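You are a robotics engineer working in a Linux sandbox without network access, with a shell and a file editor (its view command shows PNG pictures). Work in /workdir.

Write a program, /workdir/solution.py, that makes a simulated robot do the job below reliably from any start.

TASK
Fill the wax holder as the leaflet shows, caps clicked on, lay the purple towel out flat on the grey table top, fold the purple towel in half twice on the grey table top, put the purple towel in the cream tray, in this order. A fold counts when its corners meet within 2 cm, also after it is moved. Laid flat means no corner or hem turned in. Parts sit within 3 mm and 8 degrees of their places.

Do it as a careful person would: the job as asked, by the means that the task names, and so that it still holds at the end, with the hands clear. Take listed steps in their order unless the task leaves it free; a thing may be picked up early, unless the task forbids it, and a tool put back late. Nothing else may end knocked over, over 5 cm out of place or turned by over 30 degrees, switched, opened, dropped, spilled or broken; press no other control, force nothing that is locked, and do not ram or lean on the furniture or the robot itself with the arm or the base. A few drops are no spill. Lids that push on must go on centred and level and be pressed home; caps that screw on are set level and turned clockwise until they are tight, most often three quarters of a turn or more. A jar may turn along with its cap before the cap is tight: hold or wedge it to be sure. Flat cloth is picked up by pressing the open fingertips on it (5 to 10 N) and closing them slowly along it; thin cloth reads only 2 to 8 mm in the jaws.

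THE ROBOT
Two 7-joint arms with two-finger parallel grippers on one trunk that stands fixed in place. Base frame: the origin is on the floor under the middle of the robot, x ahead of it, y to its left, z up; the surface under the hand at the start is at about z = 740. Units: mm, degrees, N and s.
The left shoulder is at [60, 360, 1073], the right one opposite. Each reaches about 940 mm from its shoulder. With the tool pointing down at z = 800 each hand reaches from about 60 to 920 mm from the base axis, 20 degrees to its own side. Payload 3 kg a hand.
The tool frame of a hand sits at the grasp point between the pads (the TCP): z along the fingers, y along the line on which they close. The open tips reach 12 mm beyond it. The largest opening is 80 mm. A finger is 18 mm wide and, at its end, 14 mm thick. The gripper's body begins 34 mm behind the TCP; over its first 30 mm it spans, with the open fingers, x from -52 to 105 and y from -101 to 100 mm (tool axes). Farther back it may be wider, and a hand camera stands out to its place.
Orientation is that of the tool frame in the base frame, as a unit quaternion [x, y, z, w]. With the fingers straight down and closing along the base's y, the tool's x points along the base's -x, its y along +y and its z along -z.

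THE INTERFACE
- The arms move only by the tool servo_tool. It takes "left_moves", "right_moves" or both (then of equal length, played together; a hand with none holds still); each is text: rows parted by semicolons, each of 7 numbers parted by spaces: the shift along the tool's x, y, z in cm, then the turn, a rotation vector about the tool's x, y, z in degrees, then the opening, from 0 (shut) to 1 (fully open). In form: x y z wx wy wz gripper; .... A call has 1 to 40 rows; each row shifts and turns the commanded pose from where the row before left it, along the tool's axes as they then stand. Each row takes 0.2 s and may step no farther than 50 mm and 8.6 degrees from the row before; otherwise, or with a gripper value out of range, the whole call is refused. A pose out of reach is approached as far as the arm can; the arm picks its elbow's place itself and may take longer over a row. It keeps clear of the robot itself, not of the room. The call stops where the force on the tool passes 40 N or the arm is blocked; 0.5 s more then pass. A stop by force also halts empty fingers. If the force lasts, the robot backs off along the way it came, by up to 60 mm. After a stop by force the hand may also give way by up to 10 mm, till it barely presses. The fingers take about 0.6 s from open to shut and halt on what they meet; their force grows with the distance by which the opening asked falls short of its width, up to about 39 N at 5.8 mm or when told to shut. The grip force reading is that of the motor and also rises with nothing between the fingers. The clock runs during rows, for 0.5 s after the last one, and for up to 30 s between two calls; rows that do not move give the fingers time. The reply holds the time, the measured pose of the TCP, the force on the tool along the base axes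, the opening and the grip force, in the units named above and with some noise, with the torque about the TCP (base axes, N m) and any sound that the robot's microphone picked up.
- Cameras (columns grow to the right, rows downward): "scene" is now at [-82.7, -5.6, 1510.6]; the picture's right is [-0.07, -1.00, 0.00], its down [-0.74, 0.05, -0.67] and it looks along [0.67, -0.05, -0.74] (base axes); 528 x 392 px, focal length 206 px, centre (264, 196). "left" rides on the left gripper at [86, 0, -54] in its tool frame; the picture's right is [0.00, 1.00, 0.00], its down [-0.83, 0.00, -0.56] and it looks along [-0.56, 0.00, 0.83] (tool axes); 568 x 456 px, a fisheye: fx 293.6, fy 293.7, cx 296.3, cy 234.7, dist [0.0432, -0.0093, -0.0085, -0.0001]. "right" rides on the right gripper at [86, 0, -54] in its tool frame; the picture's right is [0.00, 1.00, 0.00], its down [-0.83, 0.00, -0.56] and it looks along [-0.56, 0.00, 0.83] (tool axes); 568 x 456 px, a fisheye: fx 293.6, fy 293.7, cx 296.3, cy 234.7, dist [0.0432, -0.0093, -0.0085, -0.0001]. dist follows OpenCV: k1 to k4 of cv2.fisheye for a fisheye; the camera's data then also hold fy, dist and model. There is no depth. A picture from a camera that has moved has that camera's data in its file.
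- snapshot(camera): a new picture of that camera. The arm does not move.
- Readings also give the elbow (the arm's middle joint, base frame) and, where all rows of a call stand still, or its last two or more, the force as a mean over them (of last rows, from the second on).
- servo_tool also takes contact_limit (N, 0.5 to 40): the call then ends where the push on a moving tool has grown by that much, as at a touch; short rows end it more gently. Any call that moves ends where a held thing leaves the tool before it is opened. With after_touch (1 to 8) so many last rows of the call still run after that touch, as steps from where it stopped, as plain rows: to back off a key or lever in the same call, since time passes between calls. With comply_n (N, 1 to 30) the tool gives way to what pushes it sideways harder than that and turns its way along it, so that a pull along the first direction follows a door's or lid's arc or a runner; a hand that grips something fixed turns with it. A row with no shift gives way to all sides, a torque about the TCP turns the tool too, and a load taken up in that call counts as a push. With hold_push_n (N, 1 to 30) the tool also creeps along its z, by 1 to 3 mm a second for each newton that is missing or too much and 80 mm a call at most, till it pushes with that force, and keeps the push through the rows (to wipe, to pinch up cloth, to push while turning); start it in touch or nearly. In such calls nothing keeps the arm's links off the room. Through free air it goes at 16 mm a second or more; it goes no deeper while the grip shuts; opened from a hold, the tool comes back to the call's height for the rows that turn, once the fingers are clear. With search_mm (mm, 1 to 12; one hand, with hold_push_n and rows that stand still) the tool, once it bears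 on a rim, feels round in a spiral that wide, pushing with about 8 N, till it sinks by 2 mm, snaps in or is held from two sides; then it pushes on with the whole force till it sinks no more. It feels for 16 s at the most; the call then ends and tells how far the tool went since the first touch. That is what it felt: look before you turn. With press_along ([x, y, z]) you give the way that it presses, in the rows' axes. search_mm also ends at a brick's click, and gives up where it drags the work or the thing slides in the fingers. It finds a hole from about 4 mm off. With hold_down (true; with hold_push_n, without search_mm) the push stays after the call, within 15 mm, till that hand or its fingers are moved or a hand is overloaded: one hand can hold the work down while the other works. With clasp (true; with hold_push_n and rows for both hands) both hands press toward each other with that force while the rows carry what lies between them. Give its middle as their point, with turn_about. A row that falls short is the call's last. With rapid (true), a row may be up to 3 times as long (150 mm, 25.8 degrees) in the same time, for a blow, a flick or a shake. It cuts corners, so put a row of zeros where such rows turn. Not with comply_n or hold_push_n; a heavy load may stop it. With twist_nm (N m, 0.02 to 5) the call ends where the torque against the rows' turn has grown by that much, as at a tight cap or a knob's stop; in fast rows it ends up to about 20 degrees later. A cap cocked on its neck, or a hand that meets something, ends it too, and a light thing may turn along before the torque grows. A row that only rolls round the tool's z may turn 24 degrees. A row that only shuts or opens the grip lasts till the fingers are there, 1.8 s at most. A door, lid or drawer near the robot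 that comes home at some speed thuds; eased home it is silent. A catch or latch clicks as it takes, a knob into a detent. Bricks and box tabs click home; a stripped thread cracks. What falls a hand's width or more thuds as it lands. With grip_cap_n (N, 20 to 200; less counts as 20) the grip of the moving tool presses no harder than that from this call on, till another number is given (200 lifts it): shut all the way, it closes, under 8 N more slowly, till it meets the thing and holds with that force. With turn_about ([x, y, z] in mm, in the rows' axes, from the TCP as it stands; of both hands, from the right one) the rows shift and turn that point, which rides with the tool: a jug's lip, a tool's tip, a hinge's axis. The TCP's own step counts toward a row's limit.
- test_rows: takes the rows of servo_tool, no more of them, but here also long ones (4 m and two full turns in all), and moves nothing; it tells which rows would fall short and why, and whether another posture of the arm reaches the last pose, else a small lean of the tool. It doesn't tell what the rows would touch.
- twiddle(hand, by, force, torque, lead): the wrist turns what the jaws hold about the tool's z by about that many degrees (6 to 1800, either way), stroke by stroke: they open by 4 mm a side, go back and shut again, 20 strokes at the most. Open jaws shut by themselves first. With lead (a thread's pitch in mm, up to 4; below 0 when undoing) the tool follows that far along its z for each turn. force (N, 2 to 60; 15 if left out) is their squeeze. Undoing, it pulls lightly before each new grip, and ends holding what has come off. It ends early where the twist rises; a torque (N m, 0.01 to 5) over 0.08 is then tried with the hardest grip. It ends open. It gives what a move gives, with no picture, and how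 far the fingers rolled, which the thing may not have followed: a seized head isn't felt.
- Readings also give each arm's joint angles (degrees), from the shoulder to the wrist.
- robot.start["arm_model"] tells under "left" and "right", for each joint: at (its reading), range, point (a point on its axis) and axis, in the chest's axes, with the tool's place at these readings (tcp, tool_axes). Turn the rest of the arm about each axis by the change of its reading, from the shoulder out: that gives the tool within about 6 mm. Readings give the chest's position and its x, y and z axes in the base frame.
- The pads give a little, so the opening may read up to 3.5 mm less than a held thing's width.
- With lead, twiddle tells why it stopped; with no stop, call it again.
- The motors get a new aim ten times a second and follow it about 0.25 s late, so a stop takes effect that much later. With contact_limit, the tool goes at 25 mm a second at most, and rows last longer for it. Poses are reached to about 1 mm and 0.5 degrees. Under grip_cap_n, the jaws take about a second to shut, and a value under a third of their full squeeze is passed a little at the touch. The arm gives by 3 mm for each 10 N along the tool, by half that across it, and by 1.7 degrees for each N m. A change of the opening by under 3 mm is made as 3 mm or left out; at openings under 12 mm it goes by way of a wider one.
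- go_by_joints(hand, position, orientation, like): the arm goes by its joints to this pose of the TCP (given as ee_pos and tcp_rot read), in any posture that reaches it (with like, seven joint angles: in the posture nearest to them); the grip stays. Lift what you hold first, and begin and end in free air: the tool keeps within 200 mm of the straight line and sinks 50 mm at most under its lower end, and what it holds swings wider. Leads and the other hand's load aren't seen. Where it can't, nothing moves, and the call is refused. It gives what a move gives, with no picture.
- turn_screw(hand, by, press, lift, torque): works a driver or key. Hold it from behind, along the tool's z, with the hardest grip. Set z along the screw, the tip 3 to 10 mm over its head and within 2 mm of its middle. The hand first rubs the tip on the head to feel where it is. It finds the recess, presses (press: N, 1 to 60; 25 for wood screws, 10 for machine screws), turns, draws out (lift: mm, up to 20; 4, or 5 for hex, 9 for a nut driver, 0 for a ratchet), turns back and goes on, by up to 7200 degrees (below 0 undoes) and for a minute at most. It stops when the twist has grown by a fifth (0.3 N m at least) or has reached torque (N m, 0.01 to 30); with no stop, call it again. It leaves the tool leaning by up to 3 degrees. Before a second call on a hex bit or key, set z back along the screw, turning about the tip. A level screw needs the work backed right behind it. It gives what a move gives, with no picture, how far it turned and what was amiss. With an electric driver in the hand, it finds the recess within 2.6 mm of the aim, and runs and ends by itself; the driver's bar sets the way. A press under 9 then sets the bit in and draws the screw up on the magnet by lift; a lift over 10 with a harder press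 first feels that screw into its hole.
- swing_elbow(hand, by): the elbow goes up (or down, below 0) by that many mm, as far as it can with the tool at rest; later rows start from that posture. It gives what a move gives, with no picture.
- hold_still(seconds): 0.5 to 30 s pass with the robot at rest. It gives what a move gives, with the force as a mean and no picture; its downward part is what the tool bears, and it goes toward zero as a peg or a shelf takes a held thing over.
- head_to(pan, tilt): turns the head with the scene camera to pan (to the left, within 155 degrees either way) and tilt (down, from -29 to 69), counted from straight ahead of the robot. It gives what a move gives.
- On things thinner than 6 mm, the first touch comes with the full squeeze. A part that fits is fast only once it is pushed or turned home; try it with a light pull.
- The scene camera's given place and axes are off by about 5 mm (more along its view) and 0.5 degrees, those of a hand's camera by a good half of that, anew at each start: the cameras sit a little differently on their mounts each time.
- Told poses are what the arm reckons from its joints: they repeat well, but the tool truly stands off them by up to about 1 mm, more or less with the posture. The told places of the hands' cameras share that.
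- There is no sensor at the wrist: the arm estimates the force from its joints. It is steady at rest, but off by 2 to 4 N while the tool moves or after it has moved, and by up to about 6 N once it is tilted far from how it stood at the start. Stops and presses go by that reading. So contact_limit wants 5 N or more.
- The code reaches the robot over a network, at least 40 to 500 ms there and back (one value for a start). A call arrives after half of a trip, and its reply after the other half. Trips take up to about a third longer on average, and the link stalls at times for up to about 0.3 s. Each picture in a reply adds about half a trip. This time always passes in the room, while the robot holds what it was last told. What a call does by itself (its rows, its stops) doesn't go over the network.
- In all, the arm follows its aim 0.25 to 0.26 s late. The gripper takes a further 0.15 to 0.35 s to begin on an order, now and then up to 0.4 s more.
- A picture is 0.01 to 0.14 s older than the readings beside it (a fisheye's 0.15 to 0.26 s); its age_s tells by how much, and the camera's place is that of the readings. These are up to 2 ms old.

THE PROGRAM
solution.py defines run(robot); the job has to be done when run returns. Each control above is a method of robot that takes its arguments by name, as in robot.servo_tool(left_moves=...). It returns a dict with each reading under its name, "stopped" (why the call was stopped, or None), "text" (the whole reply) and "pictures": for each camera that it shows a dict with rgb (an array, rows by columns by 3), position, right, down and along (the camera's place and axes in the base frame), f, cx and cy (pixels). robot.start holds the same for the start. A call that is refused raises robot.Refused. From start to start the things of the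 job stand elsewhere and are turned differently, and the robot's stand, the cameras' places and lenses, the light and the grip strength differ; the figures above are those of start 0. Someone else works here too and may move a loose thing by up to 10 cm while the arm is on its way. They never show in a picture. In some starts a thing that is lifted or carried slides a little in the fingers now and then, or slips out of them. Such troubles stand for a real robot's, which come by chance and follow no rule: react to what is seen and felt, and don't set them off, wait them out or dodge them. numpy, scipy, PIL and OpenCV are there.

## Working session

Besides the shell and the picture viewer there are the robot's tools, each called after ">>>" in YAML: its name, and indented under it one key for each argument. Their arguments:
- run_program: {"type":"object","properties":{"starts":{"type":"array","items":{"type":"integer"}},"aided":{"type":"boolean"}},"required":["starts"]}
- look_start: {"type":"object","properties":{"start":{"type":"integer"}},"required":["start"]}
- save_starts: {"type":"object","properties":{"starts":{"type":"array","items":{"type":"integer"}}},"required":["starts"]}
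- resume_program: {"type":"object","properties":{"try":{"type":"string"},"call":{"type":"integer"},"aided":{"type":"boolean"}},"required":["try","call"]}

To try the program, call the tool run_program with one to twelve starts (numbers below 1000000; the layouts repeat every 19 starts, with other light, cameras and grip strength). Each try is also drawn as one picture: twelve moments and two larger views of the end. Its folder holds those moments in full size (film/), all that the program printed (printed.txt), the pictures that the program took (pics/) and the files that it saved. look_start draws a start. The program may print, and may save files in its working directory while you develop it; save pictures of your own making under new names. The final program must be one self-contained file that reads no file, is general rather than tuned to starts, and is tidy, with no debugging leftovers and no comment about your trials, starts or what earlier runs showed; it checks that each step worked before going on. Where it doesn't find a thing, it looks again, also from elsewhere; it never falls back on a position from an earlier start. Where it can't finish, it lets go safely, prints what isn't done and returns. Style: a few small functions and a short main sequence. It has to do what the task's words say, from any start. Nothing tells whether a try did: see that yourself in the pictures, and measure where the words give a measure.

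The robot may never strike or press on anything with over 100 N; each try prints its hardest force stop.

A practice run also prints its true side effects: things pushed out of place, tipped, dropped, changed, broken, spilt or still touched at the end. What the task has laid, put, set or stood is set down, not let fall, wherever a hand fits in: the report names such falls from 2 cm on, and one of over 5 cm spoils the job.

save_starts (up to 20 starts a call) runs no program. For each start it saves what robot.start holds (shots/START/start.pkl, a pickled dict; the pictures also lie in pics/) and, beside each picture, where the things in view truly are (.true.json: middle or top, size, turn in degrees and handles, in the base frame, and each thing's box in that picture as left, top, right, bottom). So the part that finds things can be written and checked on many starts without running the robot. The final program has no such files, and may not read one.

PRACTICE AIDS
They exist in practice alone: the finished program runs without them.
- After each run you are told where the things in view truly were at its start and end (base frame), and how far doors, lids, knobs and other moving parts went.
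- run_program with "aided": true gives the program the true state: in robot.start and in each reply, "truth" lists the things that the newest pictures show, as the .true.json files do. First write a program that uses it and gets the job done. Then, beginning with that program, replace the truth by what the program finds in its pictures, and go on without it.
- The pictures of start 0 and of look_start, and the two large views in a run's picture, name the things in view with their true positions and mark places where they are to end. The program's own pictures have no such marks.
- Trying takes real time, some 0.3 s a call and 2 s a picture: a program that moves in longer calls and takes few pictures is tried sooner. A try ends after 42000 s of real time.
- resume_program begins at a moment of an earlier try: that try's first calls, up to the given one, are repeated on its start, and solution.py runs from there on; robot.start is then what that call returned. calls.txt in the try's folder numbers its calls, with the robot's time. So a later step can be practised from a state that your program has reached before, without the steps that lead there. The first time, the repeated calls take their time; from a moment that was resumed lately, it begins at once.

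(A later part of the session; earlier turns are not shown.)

View /workdir/dev/sc0.png

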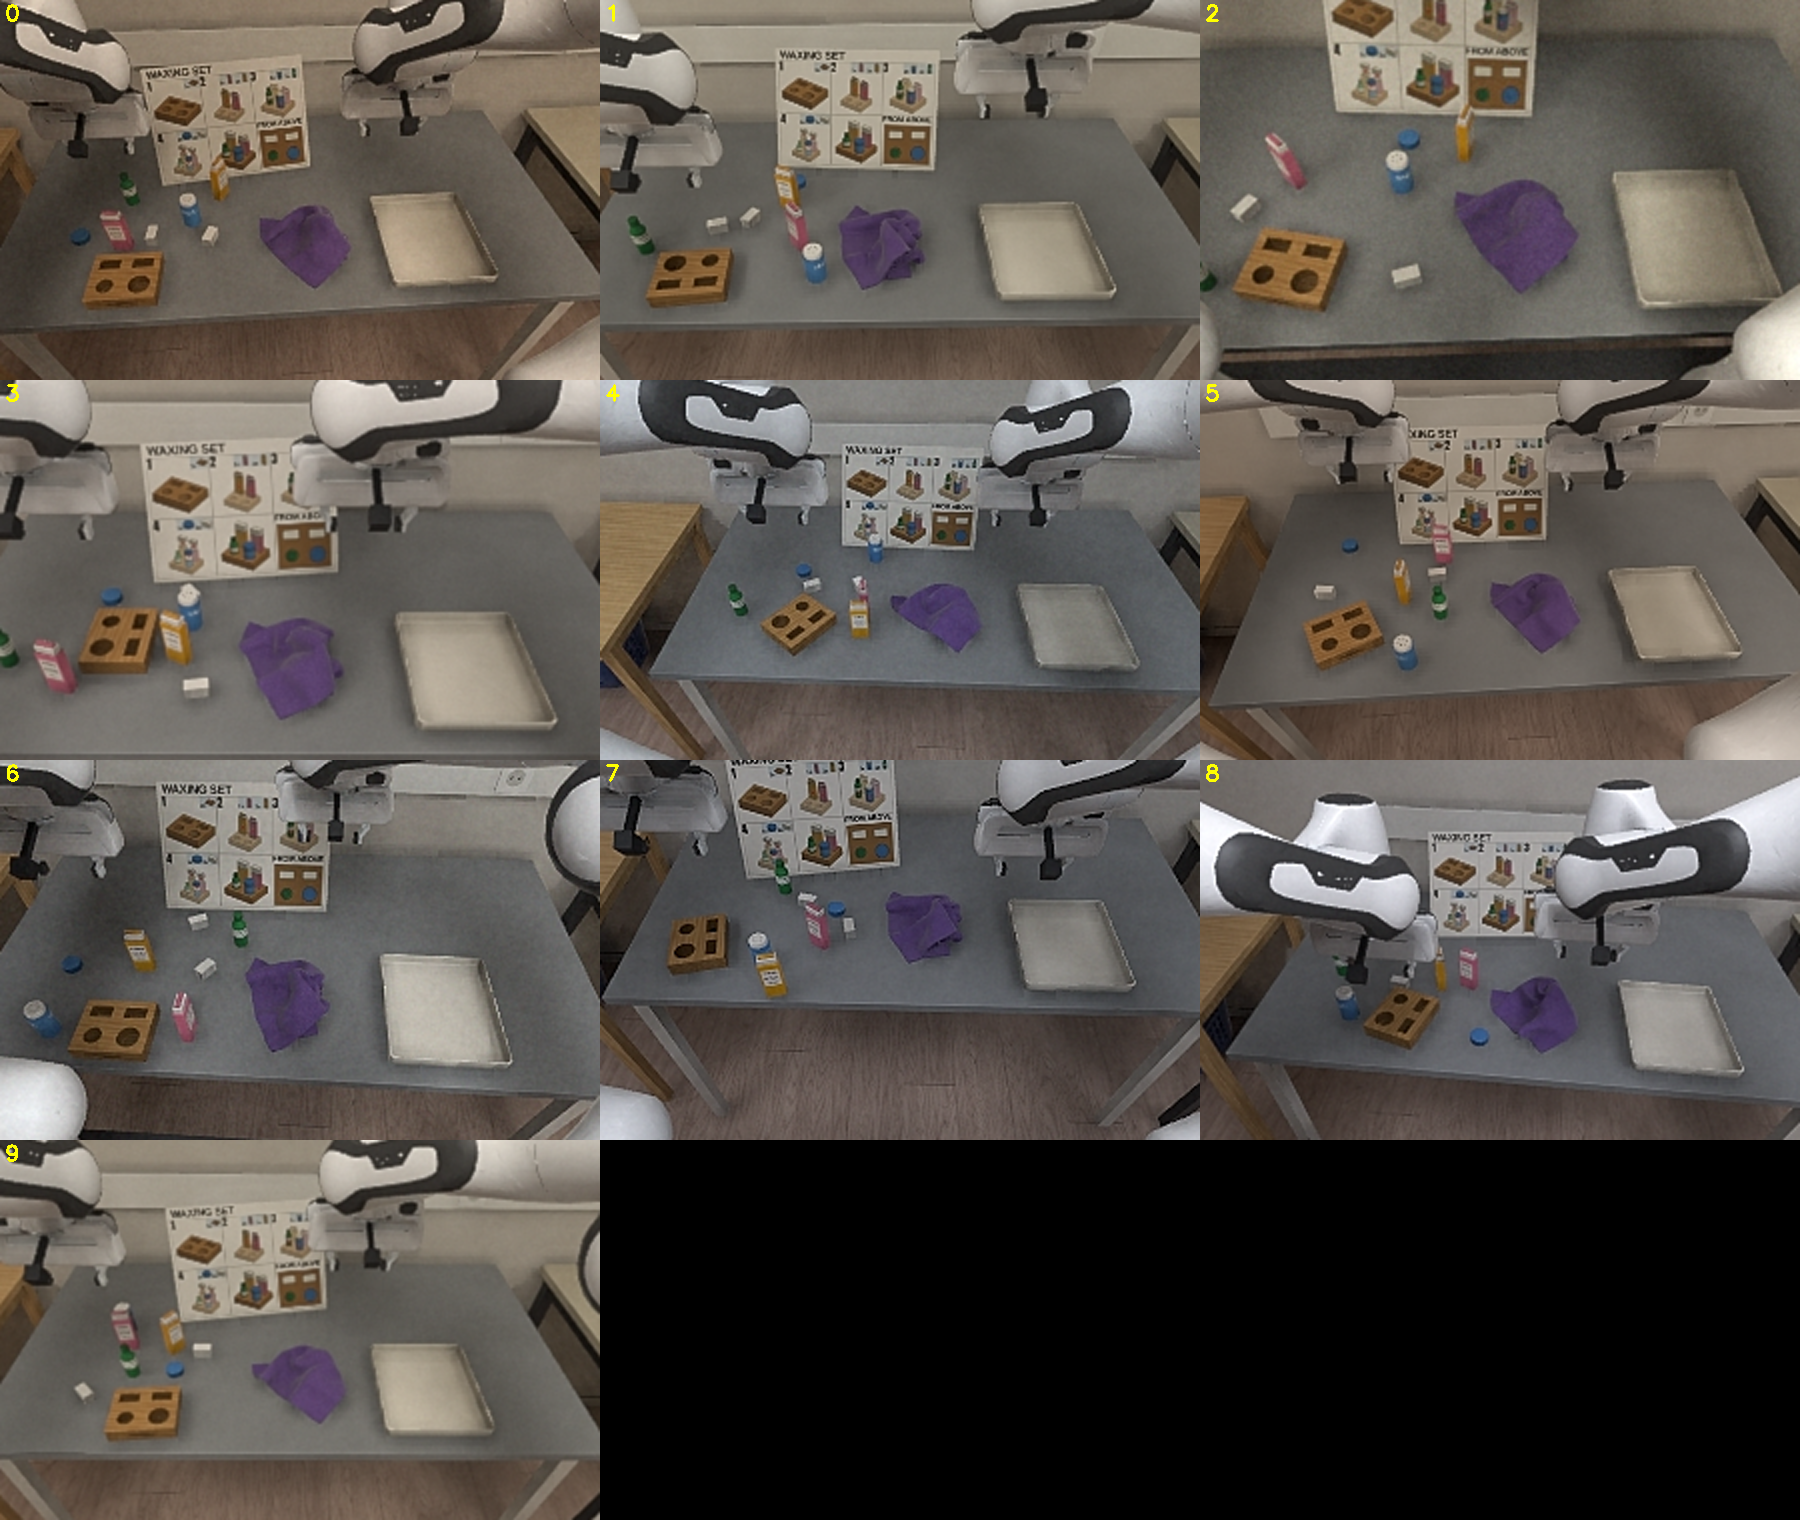

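View /workdir/dev/sc10.png

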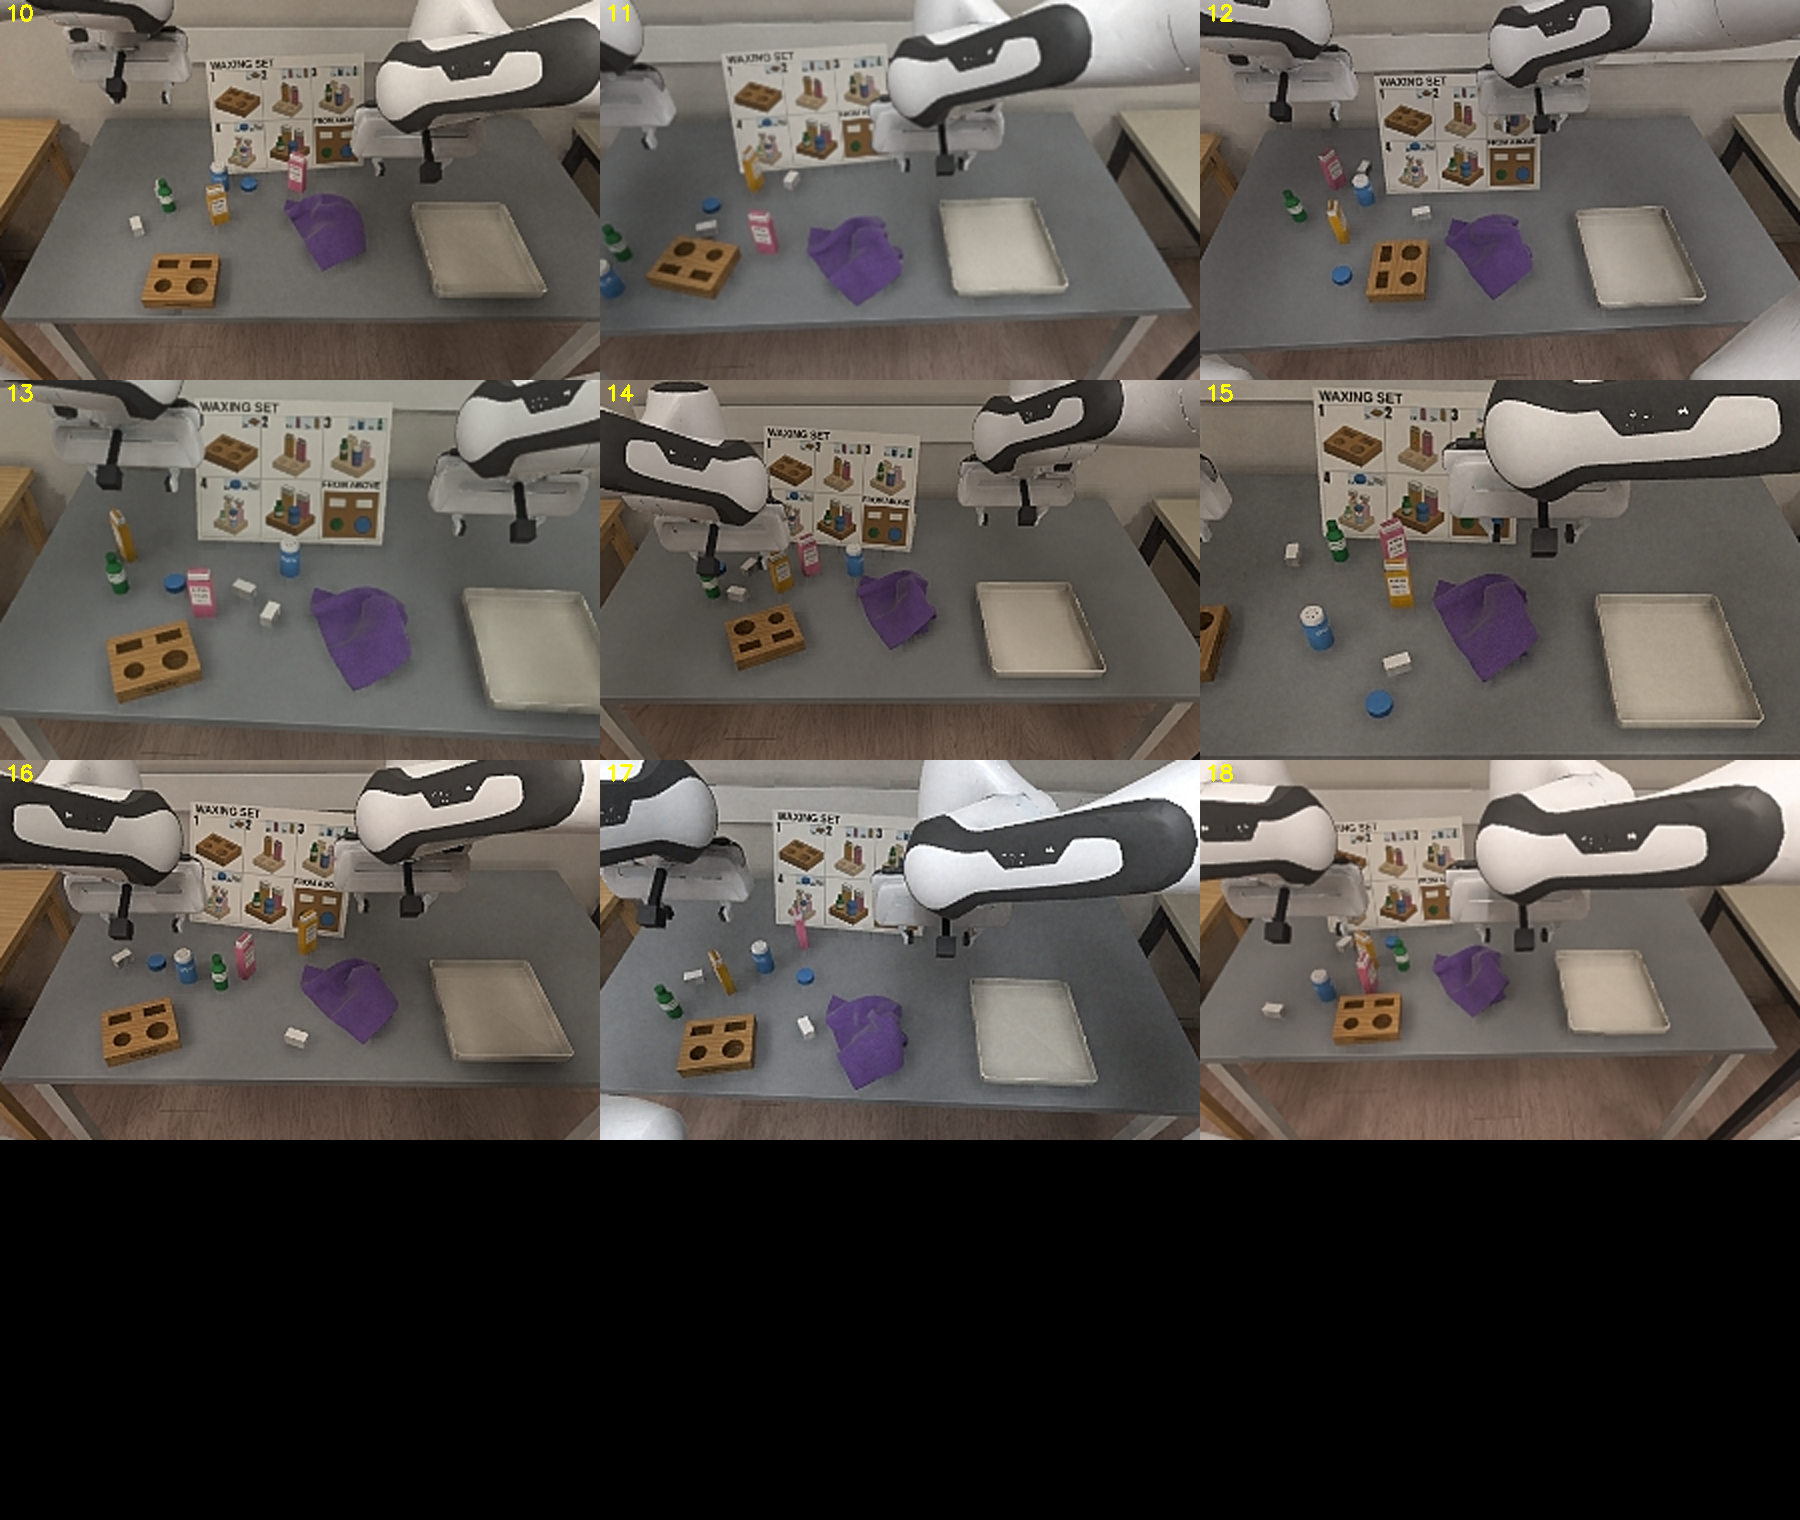

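```bash
cd /workdir; cat > dev/base.py <<'E'
import time
import numpy as np, cv2
from scipy.spatial.transform import Rotation as Rot

def down(yaw=0.0, pitch=0.0, roll=0.0):
    """Tool orientation: fingers down, yaw about base z, pitch>0 points the fingers forward."""
    return (Rot.from_euler('z', yaw, degrees=True) * Rot.from_euler('y', -pitch, degrees=True)
            * Rot.from_euler('x', roll, degrees=True) * Rot.from_quat([0, 1, 0, 0]))

class Bot:
    def __init__(s, robot):
        s.r = robot; s.last = robot.start
        s.grip = {h: min(1, robot.start[h + '_grip_width'] / 80) for h in ('left', 'right')}
    def pose(s, h):
        return np.array(s.last[h + '_ee_pos'], float), Rot.from_quat(s.last[h + '_tcp_rot'])
    def path(s, h, way, step=45, turn=8):
        p, R = s.pose(h); out = []; g = s.grip[h]
        for w in way:
            q = p if w[0] is None else np.array(w[0], float); S = R if w[1] is None else w[1]
            g = w[2] if len(w) > 2 and w[2] is not None else g
            rv = (R.inv() * S).as_rotvec()
            n = int(max(1, np.ceil(np.linalg.norm(q - p) / step), np.ceil(np.degrees(np.linalg.norm(rv)) / turn), w[3] if len(w) > 3 else 1))
            for i in range(1, n + 1):
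                out.append((p + (q - p) * i / n, R * Rot.from_rotvec(rv * i / n), g))
            p, R = q, S
        return out
    def text(s, h, path):
        p, R = s.pose(h); rows = []
        for q, S, g in path:
            d = R.inv().apply(q - p) / 10; w = (R.inv() * S).as_rotvec(degrees=True)
            rows.append(' '.join('%.4f' % v for v in (*d, *w, g))); p, R = q, S
        return '; '.join(rows)
    def go(s, left=None, right=None, step=45, turn=8, **kw):
        paths = {h: s.path(h, w, step, turn) for h, w in (('left', left), ('right', right)) if w}
        n = max(map(len, paths.values()))
        for h in paths: paths[h] += [paths[h][-1]] * (n - len(paths[h]))
        for i in range(0, n, 40):
            t = time.time()
            s.last = s.r.servo_tool(**{h + '_moves': s.text(h, p[i:i + 40]) for h, p in paths.items()}, **kw)
            for h, p in paths.items():
                s.grip[h] = p[min(i + 39, n - 1)][2]
                print('go', h, 'n', n, 'aim', np.round(p[min(i + 39, n - 1)][0], 1), 'at', s.last[h + '_ee_pos'], 'F', s.last[h + '_contact_force'], 'w', s.last[h + '_grip_width'], s.last[h + '_gripper_force'], 't', s.last['time'], 'real %.1f' % (time.time() - t), s.last['stopped'], list(s.last.get('pictures', {})))
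            if s.last['stopped']: break
        return s.last
    def snap(s, cam):
        t = time.time()
        r = s.r.snapshot(camera=cam)
        s.shot = r
        print('snap', cam, 'real %.1f' % (time.time() - t))
        return r['pictures'][cam]
def thing(reply, name):
    return [t for t in reply['truth'] if t['name'] == name]
E
cat > dev/e1.py <<'E'
def run(robot):
    import os
    print(os.getcwd(), os.listdir('.'), os.path.exists('/workdir/dev'))
    b = Bot(robot)
    print(robot.start['truth'])
    print([m for m in dir(robot) if not m.startswith('_')])
    r = b.go(left=[([780, 130, 1030], down(8, 25))])
    print(r['text']); print(r.keys())
    b.snap('left'); print(b.shot['text']); print(b.shot.keys())
    b.go(left=[([830, 200, 980], down(8, 25))]); b.snap('left')
    b.go(left=[([830, 60, 980], down(8, 25))]); b.snap('left')
    b.go(left=[([800, 60, 930], down(8, 25))]); b.snap('left')
    b.go(left=[([800, 160, 930], down(8, 25))]); b.snap('left')
    b.go(left=[([500, 320, 900], down(0, -20))], right=[([570, -110, 950], down(0, -20))]); b.snap('left'); b.snap('right')
    b.go(left=[([620, 320, 930], down(0, -20))]); b.snap('left')
    b.go(left=[([620, 180, 930], down(0, -10))], right=[([570, -300, 950], down(0, -20))]); b.snap('left')
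    r = robot.head_to(pan=0, tilt=55); print(r['text'], r['pictures'].keys())
E
cat dev/base.py dev/e1.py > solution.py
```

```text
(no output)
```

>>> run_program:
  starts: [0]
  aided: true

```text
start 0: the program ran to its end; ended at 14 s after 18 calls; force stops 0; side effects: none; picture: runs/002_start0/film.png
truly, at the start (base frame, mm): wooden holder middle [481.0, 319.0, 757.0], turned -90.0 degrees; yellow wax cartridge middle [759.0, 122.0, 800.0], turned 152.0 degrees; pink wax cartridge middle [592.0, 348.0, 800.0], turned -95.0 degrees; green oil bottle middle [751.0, 357.0, 788.0], turned -103.0 degrees; blue talc shaker middle [667.0, 192.0, 780.0], turned 85.0 degrees; cartridge cap middle [614.0, 282.0, 753.0], turned -4.0 degrees; cartridge cap middle [600.0, 142.0, 753.0], turned -19.0 degrees; talc cap middle [625.0, 460.0, 748.0], turned -159.0 degrees; purple towel middle [575.0, -109.0, 766.0], its own corners [[517.0, -181.0, 743.0], [609.0, -105.0, 742.0], [653.0, 21.0, 756.0], [438.0, -98.0, 744.0]], 27% lying open; grey table top top [760.0, -50.0, 740.0], turned -90.0 degrees; cream tray inside top [565.0, -385.0, 744.0], turned -90.0 degrees; cream tray middle [565.0, -385.0, 754.0], turned -90.0 degrees; waxing leaflet middle [933.0, 91.0, 873.0], turned -82.0 degrees
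truly, at the end (base frame, mm): wooden holder middle [481.0, 319.0, 757.0], turned -90.0 degrees; yellow wax cartridge middle [759.0, 122.0, 800.0], turned 152.0 degrees; pink wax cartridge middle [592.0, 348.0, 800.0], turned -95.0 degrees; green oil bottle middle [751.0, 357.0, 788.0], turned -103.0 degrees; blue talc shaker middle [667.0, 192.0, 780.0], turned 85.0 degrees; cartridge cap middle [614.0, 282.0, 753.0], turned -4.0 degrees; cartridge cap middle [600.0, 142.0, 753.0], turned -19.0 degrees; talc cap middle [625.0, 460.0, 748.0], turned -159.0 degrees; purple towel middle [575.0, -109.0, 766.0], its own corners [[517.0, -181.0, 743.0], [609.0, -105.0, 742.0], [653.0, 21.0, 756.0], [438.0, -98.0, 744.0]], 27% lying open; grey table top top [760.0, -50.0, 740.0], turned -90.0 degrees; cream tray inside top [565.0, -385.0, 744.0], turned -90.0 degrees; cream tray middle [565.0, -385.0, 754.0], turned -90.0 degrees; waxing leaflet middle [933.0, 91.0, 873.0], turned -82.0 degrees
d pan, tilt: [-4.0, 47.7]
dict_keys(['stopped', 'text', 'time', 'left_ee_pos', 'left_tcp_rot', 'left_contact_force', 'left_ft_torque', 'left_grip_width', 'left_gripper_force', 'left_joint angles', 'left_elbow', 'right_ee_pos', 'right_tcp_rot', 'right_contact_force', 'right_ft_torque', 'right_grip_width', 'right_gripper_force', 'right_joint angles', 'right_elbow', "left joints allow a turn about the tool's z of", 'chest position', 'chest axes', 'head pan, tilt', 'truth', 'pictures'])
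snap left real 0.7
taken
dict_keys(['stopped', 'text', 'taken', 'truth', 'pictures'])
go left n 3 aim [830. 200. 980.] at [829.8, 199.0, 981.1] F [-0.4, -0.2, 0.3] w 80.0 0.1 t 3.1 real 0.6 None []
snap left real 0.5
go left n 4 aim [830.  60. 980.] at [830.8, 61.4, 978.6] F [-0.9, -0.4, -0.8] w 80.0 0.0 t 4.6 real 0.7 None []
snap left real 0.6
go left n 2 aim [800.  60. 930.] at [799.8, 60.0, 931.2] F [-0.6, 0.8, 0.0] w 80.0 0.0 t 5.7 real 0.5 None []
snap left real 0.5
go left n 3 aim [800. 160. 930.] at [800.7, 159.7, 929.6] F [-0.6, -0.1, -0.7] w 80.0 0.1 t 7.0 real 0.6 None []
snap left real 0.5
go left n 8 aim [500. 320. 900.] at [500.1, 320.3, 900.3] F [-0.1, -1.8, 0.9] w 80.0 0.1 t 9.3 real 1.1 None []
go right n 8 aim [ 570. -110.  950.] at [569.8, -110.2, 949.3] F [-0.2, -1.1, 0.2] w 80.0 0.1 t 9.3 real 1.1 None []
snap left real 0.5
snap right real 0.6
go left n 3 aim [620. 320. 930.] at [620.1, 320.0, 929.5] F [-0.9, -0.8, 0.8] w 80.0 0.1 t 10.9 real 0.6 None []
snap left real 0.5
go left n 5 aim [620. 180. 930.] at [620.8, 179.4, 929.9] F [0.0, 0.5, 0.8] w 80.0 0.1 t 12.6 real 0.8 None []
go right n 5 aim [ 570. -300.  950.] at [571.1, -300.7, 950.5] F [0.4, -0.4, -1.0] w 80.0 0.0 t 12.6 real 0.8 None []
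snap left real 0.6
time: 13.8
left_ee_pos: [620.8, 179.7, 930.0]
left_tcp_rot: [-0.003, 0.996, -0.002, -0.086]
left_contact_force: [-0.3, 0.2, 1.1]
left_ft_torque: [-0.05, 0.25, -0.21]
left_grip_width: 80.0
left_gripper_force: 0.0
left_joint angles: [8.8, 21.6, 8.8, 109.6, -0.1, 58.5, 17.7]
left_elbow: [248.0, 317.9, 1337.0]
right_ee_pos: [571.2, -299.8, 950.2]
right_tcp_rot: [-0.004, 0.985, 0.001, -0.174]
right_contact_force: [0.3, -0.4, -0.9]
right_ft_torque: [0.03, 0.01, -0.08]
right_grip_width: 80.0
right_gripper_force: 0.1
right_joint angles: [2.6, 13.9, 3.6, 116.3, 1.4, 69.7, 5.0]
right_elbow: [215.9, -347.8, 1359.9]
chest position: [-0.2, 0.2, 1073.0]
chest axes: [[1.0, 0.0, 0.0], [0.0, 1.0, 0.0], [0.0, 0.0, 1.0]]
head pan, tilt: [-0.1, 54.9] dict_keys([])
```

```bash
cd /workdir; ls -R runs/002_start0; cat runs/002_start0/calls.txt; head -c 6000 runs/002_start0/printed.txt; cat > dev/sheet.py <<'E'
import sys, glob, numpy as np, cv2
from PIL import Image
# usage: sheet.py out cols scale rot files...
out, cols, sc, rot = sys.argv[1], int(sys.argv[2]), float(sys.argv[3]), int(sys.argv[4])
ims=[]
for f in sys.argv[5:]:
    im=np.array(Image.open(f).convert('RGB'))
    if rot and 'scene' not in f: im=im[::-1,::-1].copy()
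    im=cv2.resize(im,None,fx=sc,fy=sc,interpolation=cv2.INTER_CUBIC if sc>1 else cv2.INTER_AREA)
    cv2.putText(im,'/'.join(f.split('/')[-3:]).replace('/pics',''),(5,15),0,0.45,(255,255,0),1)
    ims.append(im)
H=max(i.shape[0] for i in ims); W=max(i.shape[1] for i in ims)
rows=-(-len(ims)//cols)
S=np.zeros((H*rows,W*cols,3),np.uint8)
for k,im in enumerate(ims): S[k//cols*H:k//cols*H+im.shape[0],k%cols*W:k%cols*W+im.shape[1]]=im
Image.fromarray(S).save(out)
E
python3 dev/sheet.py dev/a.png 2 1.7 1 $(ls runs/002_start0/pics/*left.png | sed -n 2,5p); python3 dev/sheet.py dev/b.png 2 1.7 1 $(ls runs/002_start0/pics/*.png | tail -4)
```

```text
runs/002_start0:
calls.txt
film
film.png
pics
printed.txt
solution.py

runs/002_start0/film:
00_0s.png
01_0s.png
02_6s.png
03_6s.png
04_6s.png
05_6s.png
06_11s.png
07_11s.png
08_11s.png
09_11s.png
10_14s.png
11_14s.png

runs/002_start0/pics:
000_left.json
000_left.png
000_right.json
000_right.png
000_scene.json
000_scene.png
002_left.json
002_left.png
004_left.json
004_left.png
006_left.json
006_left.png
009_left.json
009_left.png
011_left.json
011_left.png
013_left.json
013_left.png
014_right.json
014_right.png
017_left.json
017_left.png
019_left.json
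019_left.png
1 1.8 s servo_tool
2 1.9 s snapshot
3 3.1 s servo_tool
4 3.1 s snapshot
5 4.6 s servo_tool
6 4.7 s snapshot
7 5.7 s servo_tool
8 5.8 s snapshot
9 7.0 s servo_tool
10 7.1 s snapshot
11 9.3 s servo_tool
12 9.4 s snapshot
13 9.7 s snapshot
14 10.9 s servo_tool
15 11.0 s snapshot
16 12.6 s servo_tool
17 12.7 s snapshot
18 13.8 s head_to
/workdir/runs/002_start0 ['.link', 'solution.py', 'printed.txt', 'pics'] True
[{'name': 'wooden holder', 'centre': [481.0, 319.0, 757.0], 'size': [148.0, 124.0, 34.0], 'yaw': -90.0, 'tilt': 0, 'foot_top_z': [740.0, 774.0]}, {'name': 'yellow wax cartridge', 'centre': [759.0, 122.0, 800.0], 'size': [44.0, 23.0, 120.0], 'yaw': 152.0, 'tilt': 0, 'foot_top_z': [740.0, 860.0]}, {'name': 'pink wax cartridge', 'centre': [592.0, 348.0, 800.0], 'size': [44.0, 23.0, 120.0], 'yaw': -95.0, 'tilt': 0, 'foot_top_z': [740.0, 860.0]}, {'name': 'green oil bottle', 'centre': [751.0, 357.0, 788.0], 'size': [34.0, 34.0, 96.0], 'yaw': -103.0, 'tilt': 0, 'foot_top_z': [740.0, 836.0]}, {'name': 'blue talc shaker', 'centre': [667.0, 192.0, 780.0], 'size': [44.0, 44.0, 81.0], 'yaw': 85.0, 'tilt': 0, 'foot_top_z': [740.0, 821.0]}, {'name': 'cartridge cap', 'centre': [614.0, 282.0, 753.0], 'size': [44.0, 23.0, 26.0], 'yaw': -4.0, 'tilt': 0, 'foot_top_z': [740.0, 766.0]}, {'name': 'cartridge cap', 'centre': [600.0, 142.0, 753.0], 'size': [44.0, 23.0, 26.0], 'yaw': -19.0, 'tilt': 0, 'foot_top_z': [740.0, 766.0]}, {'name': 'talc cap', 'centre': [625.0, 460.0, 748.0], 'size': [44.0, 44.0, 17.0], 'yaw': -159.0, 'tilt': 0, 'foot_top_z': [740.0, 757.0]}, {'name': 'purple towel', 'centre': [575.0, -109.0, 766.0], 'corners': [[671.0, -133.0, 756.0], [653.0, 21.0, 756.0], [438.0, -98.0, 744.0], [531.0, -189.0, 771.0]], 'top_z': 827.0, 'own_corners': [[517.0, -181.0,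 743.0], [609.0, -105.0, 742.0], [653.0, 21.0, 756.0], [438.0, -98.0, 744.0]], 'lies_open': 0.27}, {'name': 'grey table top', 'top': [760.0, -50.0, 740.0], 'size': [1380.0, 730.0], 'yaw': -90.0}, {'name': 'cream tray inside', 'top': [565.0, -385.0, 744.0], 'size': [229.0, 269.0], 'yaw': -90.0}, {'name': 'cream tray', 'centre': [565.0, -385.0, 754.0], 'size': [235.0, 275.0, 28.0], 'yaw': -90.0, 'tilt': 0, 'foot_top_z': [740.0, 768.0]}, {'name': 'waxing leaflet', 'centre': [933.0, 91.0, 873.0], 'size': [420.0, 193.0, 265.0], 'yaw': -82.0, 'tilt': 0, 'foot_top_z': [740.0, 1005.0]}]
['Refused', 'start']
go left n 6 aim [ 780.  130. 1030.] at [779.7, 129.9, 1029.7] F [-0.6, 0.3, -0.9] w 80.0 0.1 t 1.8 real 0.9 None []
time: 1.8
left_ee_pos: [779.7, 129.9, 1029.7]
left_tcp_rot: [-0.068, 0.975, 0.017, 0.212]
left_contact_force: [-0.6, 0.3, -0.9]
left_ft_torque: [-0.07, -0.08, -0.09]
left_grip_width: 80.0
left_gripper_force: 0.1
left_joint angles: [19.9, 28.8, -0.9, 91.2, -17.3, 39.3, 38.6]
left_elbow: [271.9, 285.1, 1309.9]
right_ee_pos: [602.0, -247.5, 1039.6]
right_tcp_rot: [0.0, 1.0, 0.0, 0.0]
right_contact_force: [0.1, -0.5, 0.1]
right_ft_torque: [0.09, 0.0, -0.12]
right_grip_width: 80.0
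right_gripper_force: 0.1
right_joint angles: [6.8, 2.9, 5.0, 119.9, -0.3, 57.3, 11.9]
right_elbow: [155.9, -341.1, 1384.0]
left joints allow a turn about the tool's z of: [260.0, -110.0]
chest position: [-0.3, 0.3, 1073.0]
chest axes: [[1.0, 0.0, 0.0001], [0.0, 1.0, -0.0001], [-0.0001, 0.0001, 1.0]]
head pan, tilt: [-4.0, 47.7]
dict_keys(['stopped', 'text', 'time', 'left_ee_pos', 'left_tcp_rot', 'left_contact_force', 'left_ft_torque', 'left_grip_width', 'left_gripper_force', 'left_joint angles', 'left_elbow', 'right_ee_pos', 'right_tcp_rot', 'right_contact_force', 'right_ft_torque', 'right_grip_width', 'right_gripper_force', 'right_joint angles', 'right_elbow', "left joints allow a turn about the tool's z of", 'chest position', 'chest axes', 'head pan, tilt', 'truth', 'pictures'])
snap left real 0.7
taken
dict_keys(['stopped', 'text', 'taken', 'truth', 'pictures'])
go left n 3 aim [830. 200. 980.] at [829.8, 199.0, 981.1] F [-0.4, -0.2, 0.3] w 80.0 0.1 t 3.1 real 0.6 None []
snap left real 0.5
go left n 4 aim [830.  60. 980.] at [830.8, 61.4, 978.6] F [-0.9, -0.4, -0.8] w 80.0 0.0 t 4.6 real 0.7 None []
snap left real 0.6
go left n 2 aim [800.  60. 930.] at [799.8, 60.0, 931.2] F [-0.6, 0.8, 0.0] w 80.0 0.0 t 5.7 real 0.5 None []
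snap left real 0.5
go left n 3 aim [800. 160. 930.] at [800.7, 159.7, 929.6] F [-0.6, -0.1, -0.7] w 80.0 0.1 t 7.0 real 0.6 None []
snap left real 0.5
go left n 8 aim [500. 320. 900.] at [500.1, 320.3, 900.3] F [-0.1, -1.8, 0.9] w 80.0 0.1 t 9.3 real 1.1 None []
go right n 8 aim [ 570. -110.  950.] at [569.8, -110.2, 949.3] F [-0.2, -1.1, 0.2] w 80.0 0.1 t 9.3 real 1.1 None []
snap left real 0.5
snap right real 0.6
go left n 3 aim [620. 320. 930.] at [620.1, 320.0, 929.5] F [-0.9, -0.8, 0.8] w 80.0 0.1 t 10.9 real 0.6 None []
snap left real 0.5
go left n 5 aim [620. 180. 930.] at [620.8, 179.4, 929.9] F [0.0, 0.5, 0.8] w 80.0 0.1 t 12.6 real 0.8 None []
go right n 5 aim [ 570. -300.  950.] at [571.1, -300.7, 950.5] F [0.4, -0.4, -1.0] w 80.0 0.0 t 12.6 real 0.8 None []
snap left real 0.6
time: 13.8
left_ee_pos: [620.8, 179.7, 930.0]
left_tcp_rot: [-0.003, 0.996, -0.002, -0.086]
left_contact_force: [-0.3, 0.2, 1.1]
left_ft_torque: [-0.05, 0.25, -0.21]
left_grip_width: 80.0
left_gripper_force: 0.0
left_joint angles: [8.8, 21.6, 8.8, 109.6, -0.1, 58.5, 17.7]
left_elbow: [248.0, 317.9, 1337.0]
right_ee_pos: [571.2, -299.8, 950.2]
right_tcp_rot: [-0.004, 0.985, 0.001, -0.174]
right_contact_force: [0.3, -0.4, -0.9]
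right_ft_torque: [0.03, 0.01, -0.08]
right_grip_width: 80.0
right_gripper_force: 0.1
right_joint angles: [2.6, 13.9, 3.6, 116.3, 1.4, 69.7, 5.0]
right_elbow: [215.9, -347.8, 1359.9]
chest position: [-0.2, 0.2, 1073.0]
chest axes: [[1.0, 0.0, 0.0], [0.0, 1.0, 0.0], [0.0, 0.0, 1.0]]
head pan, tilt: [-0.1, 54.9] dict_keys([])
```

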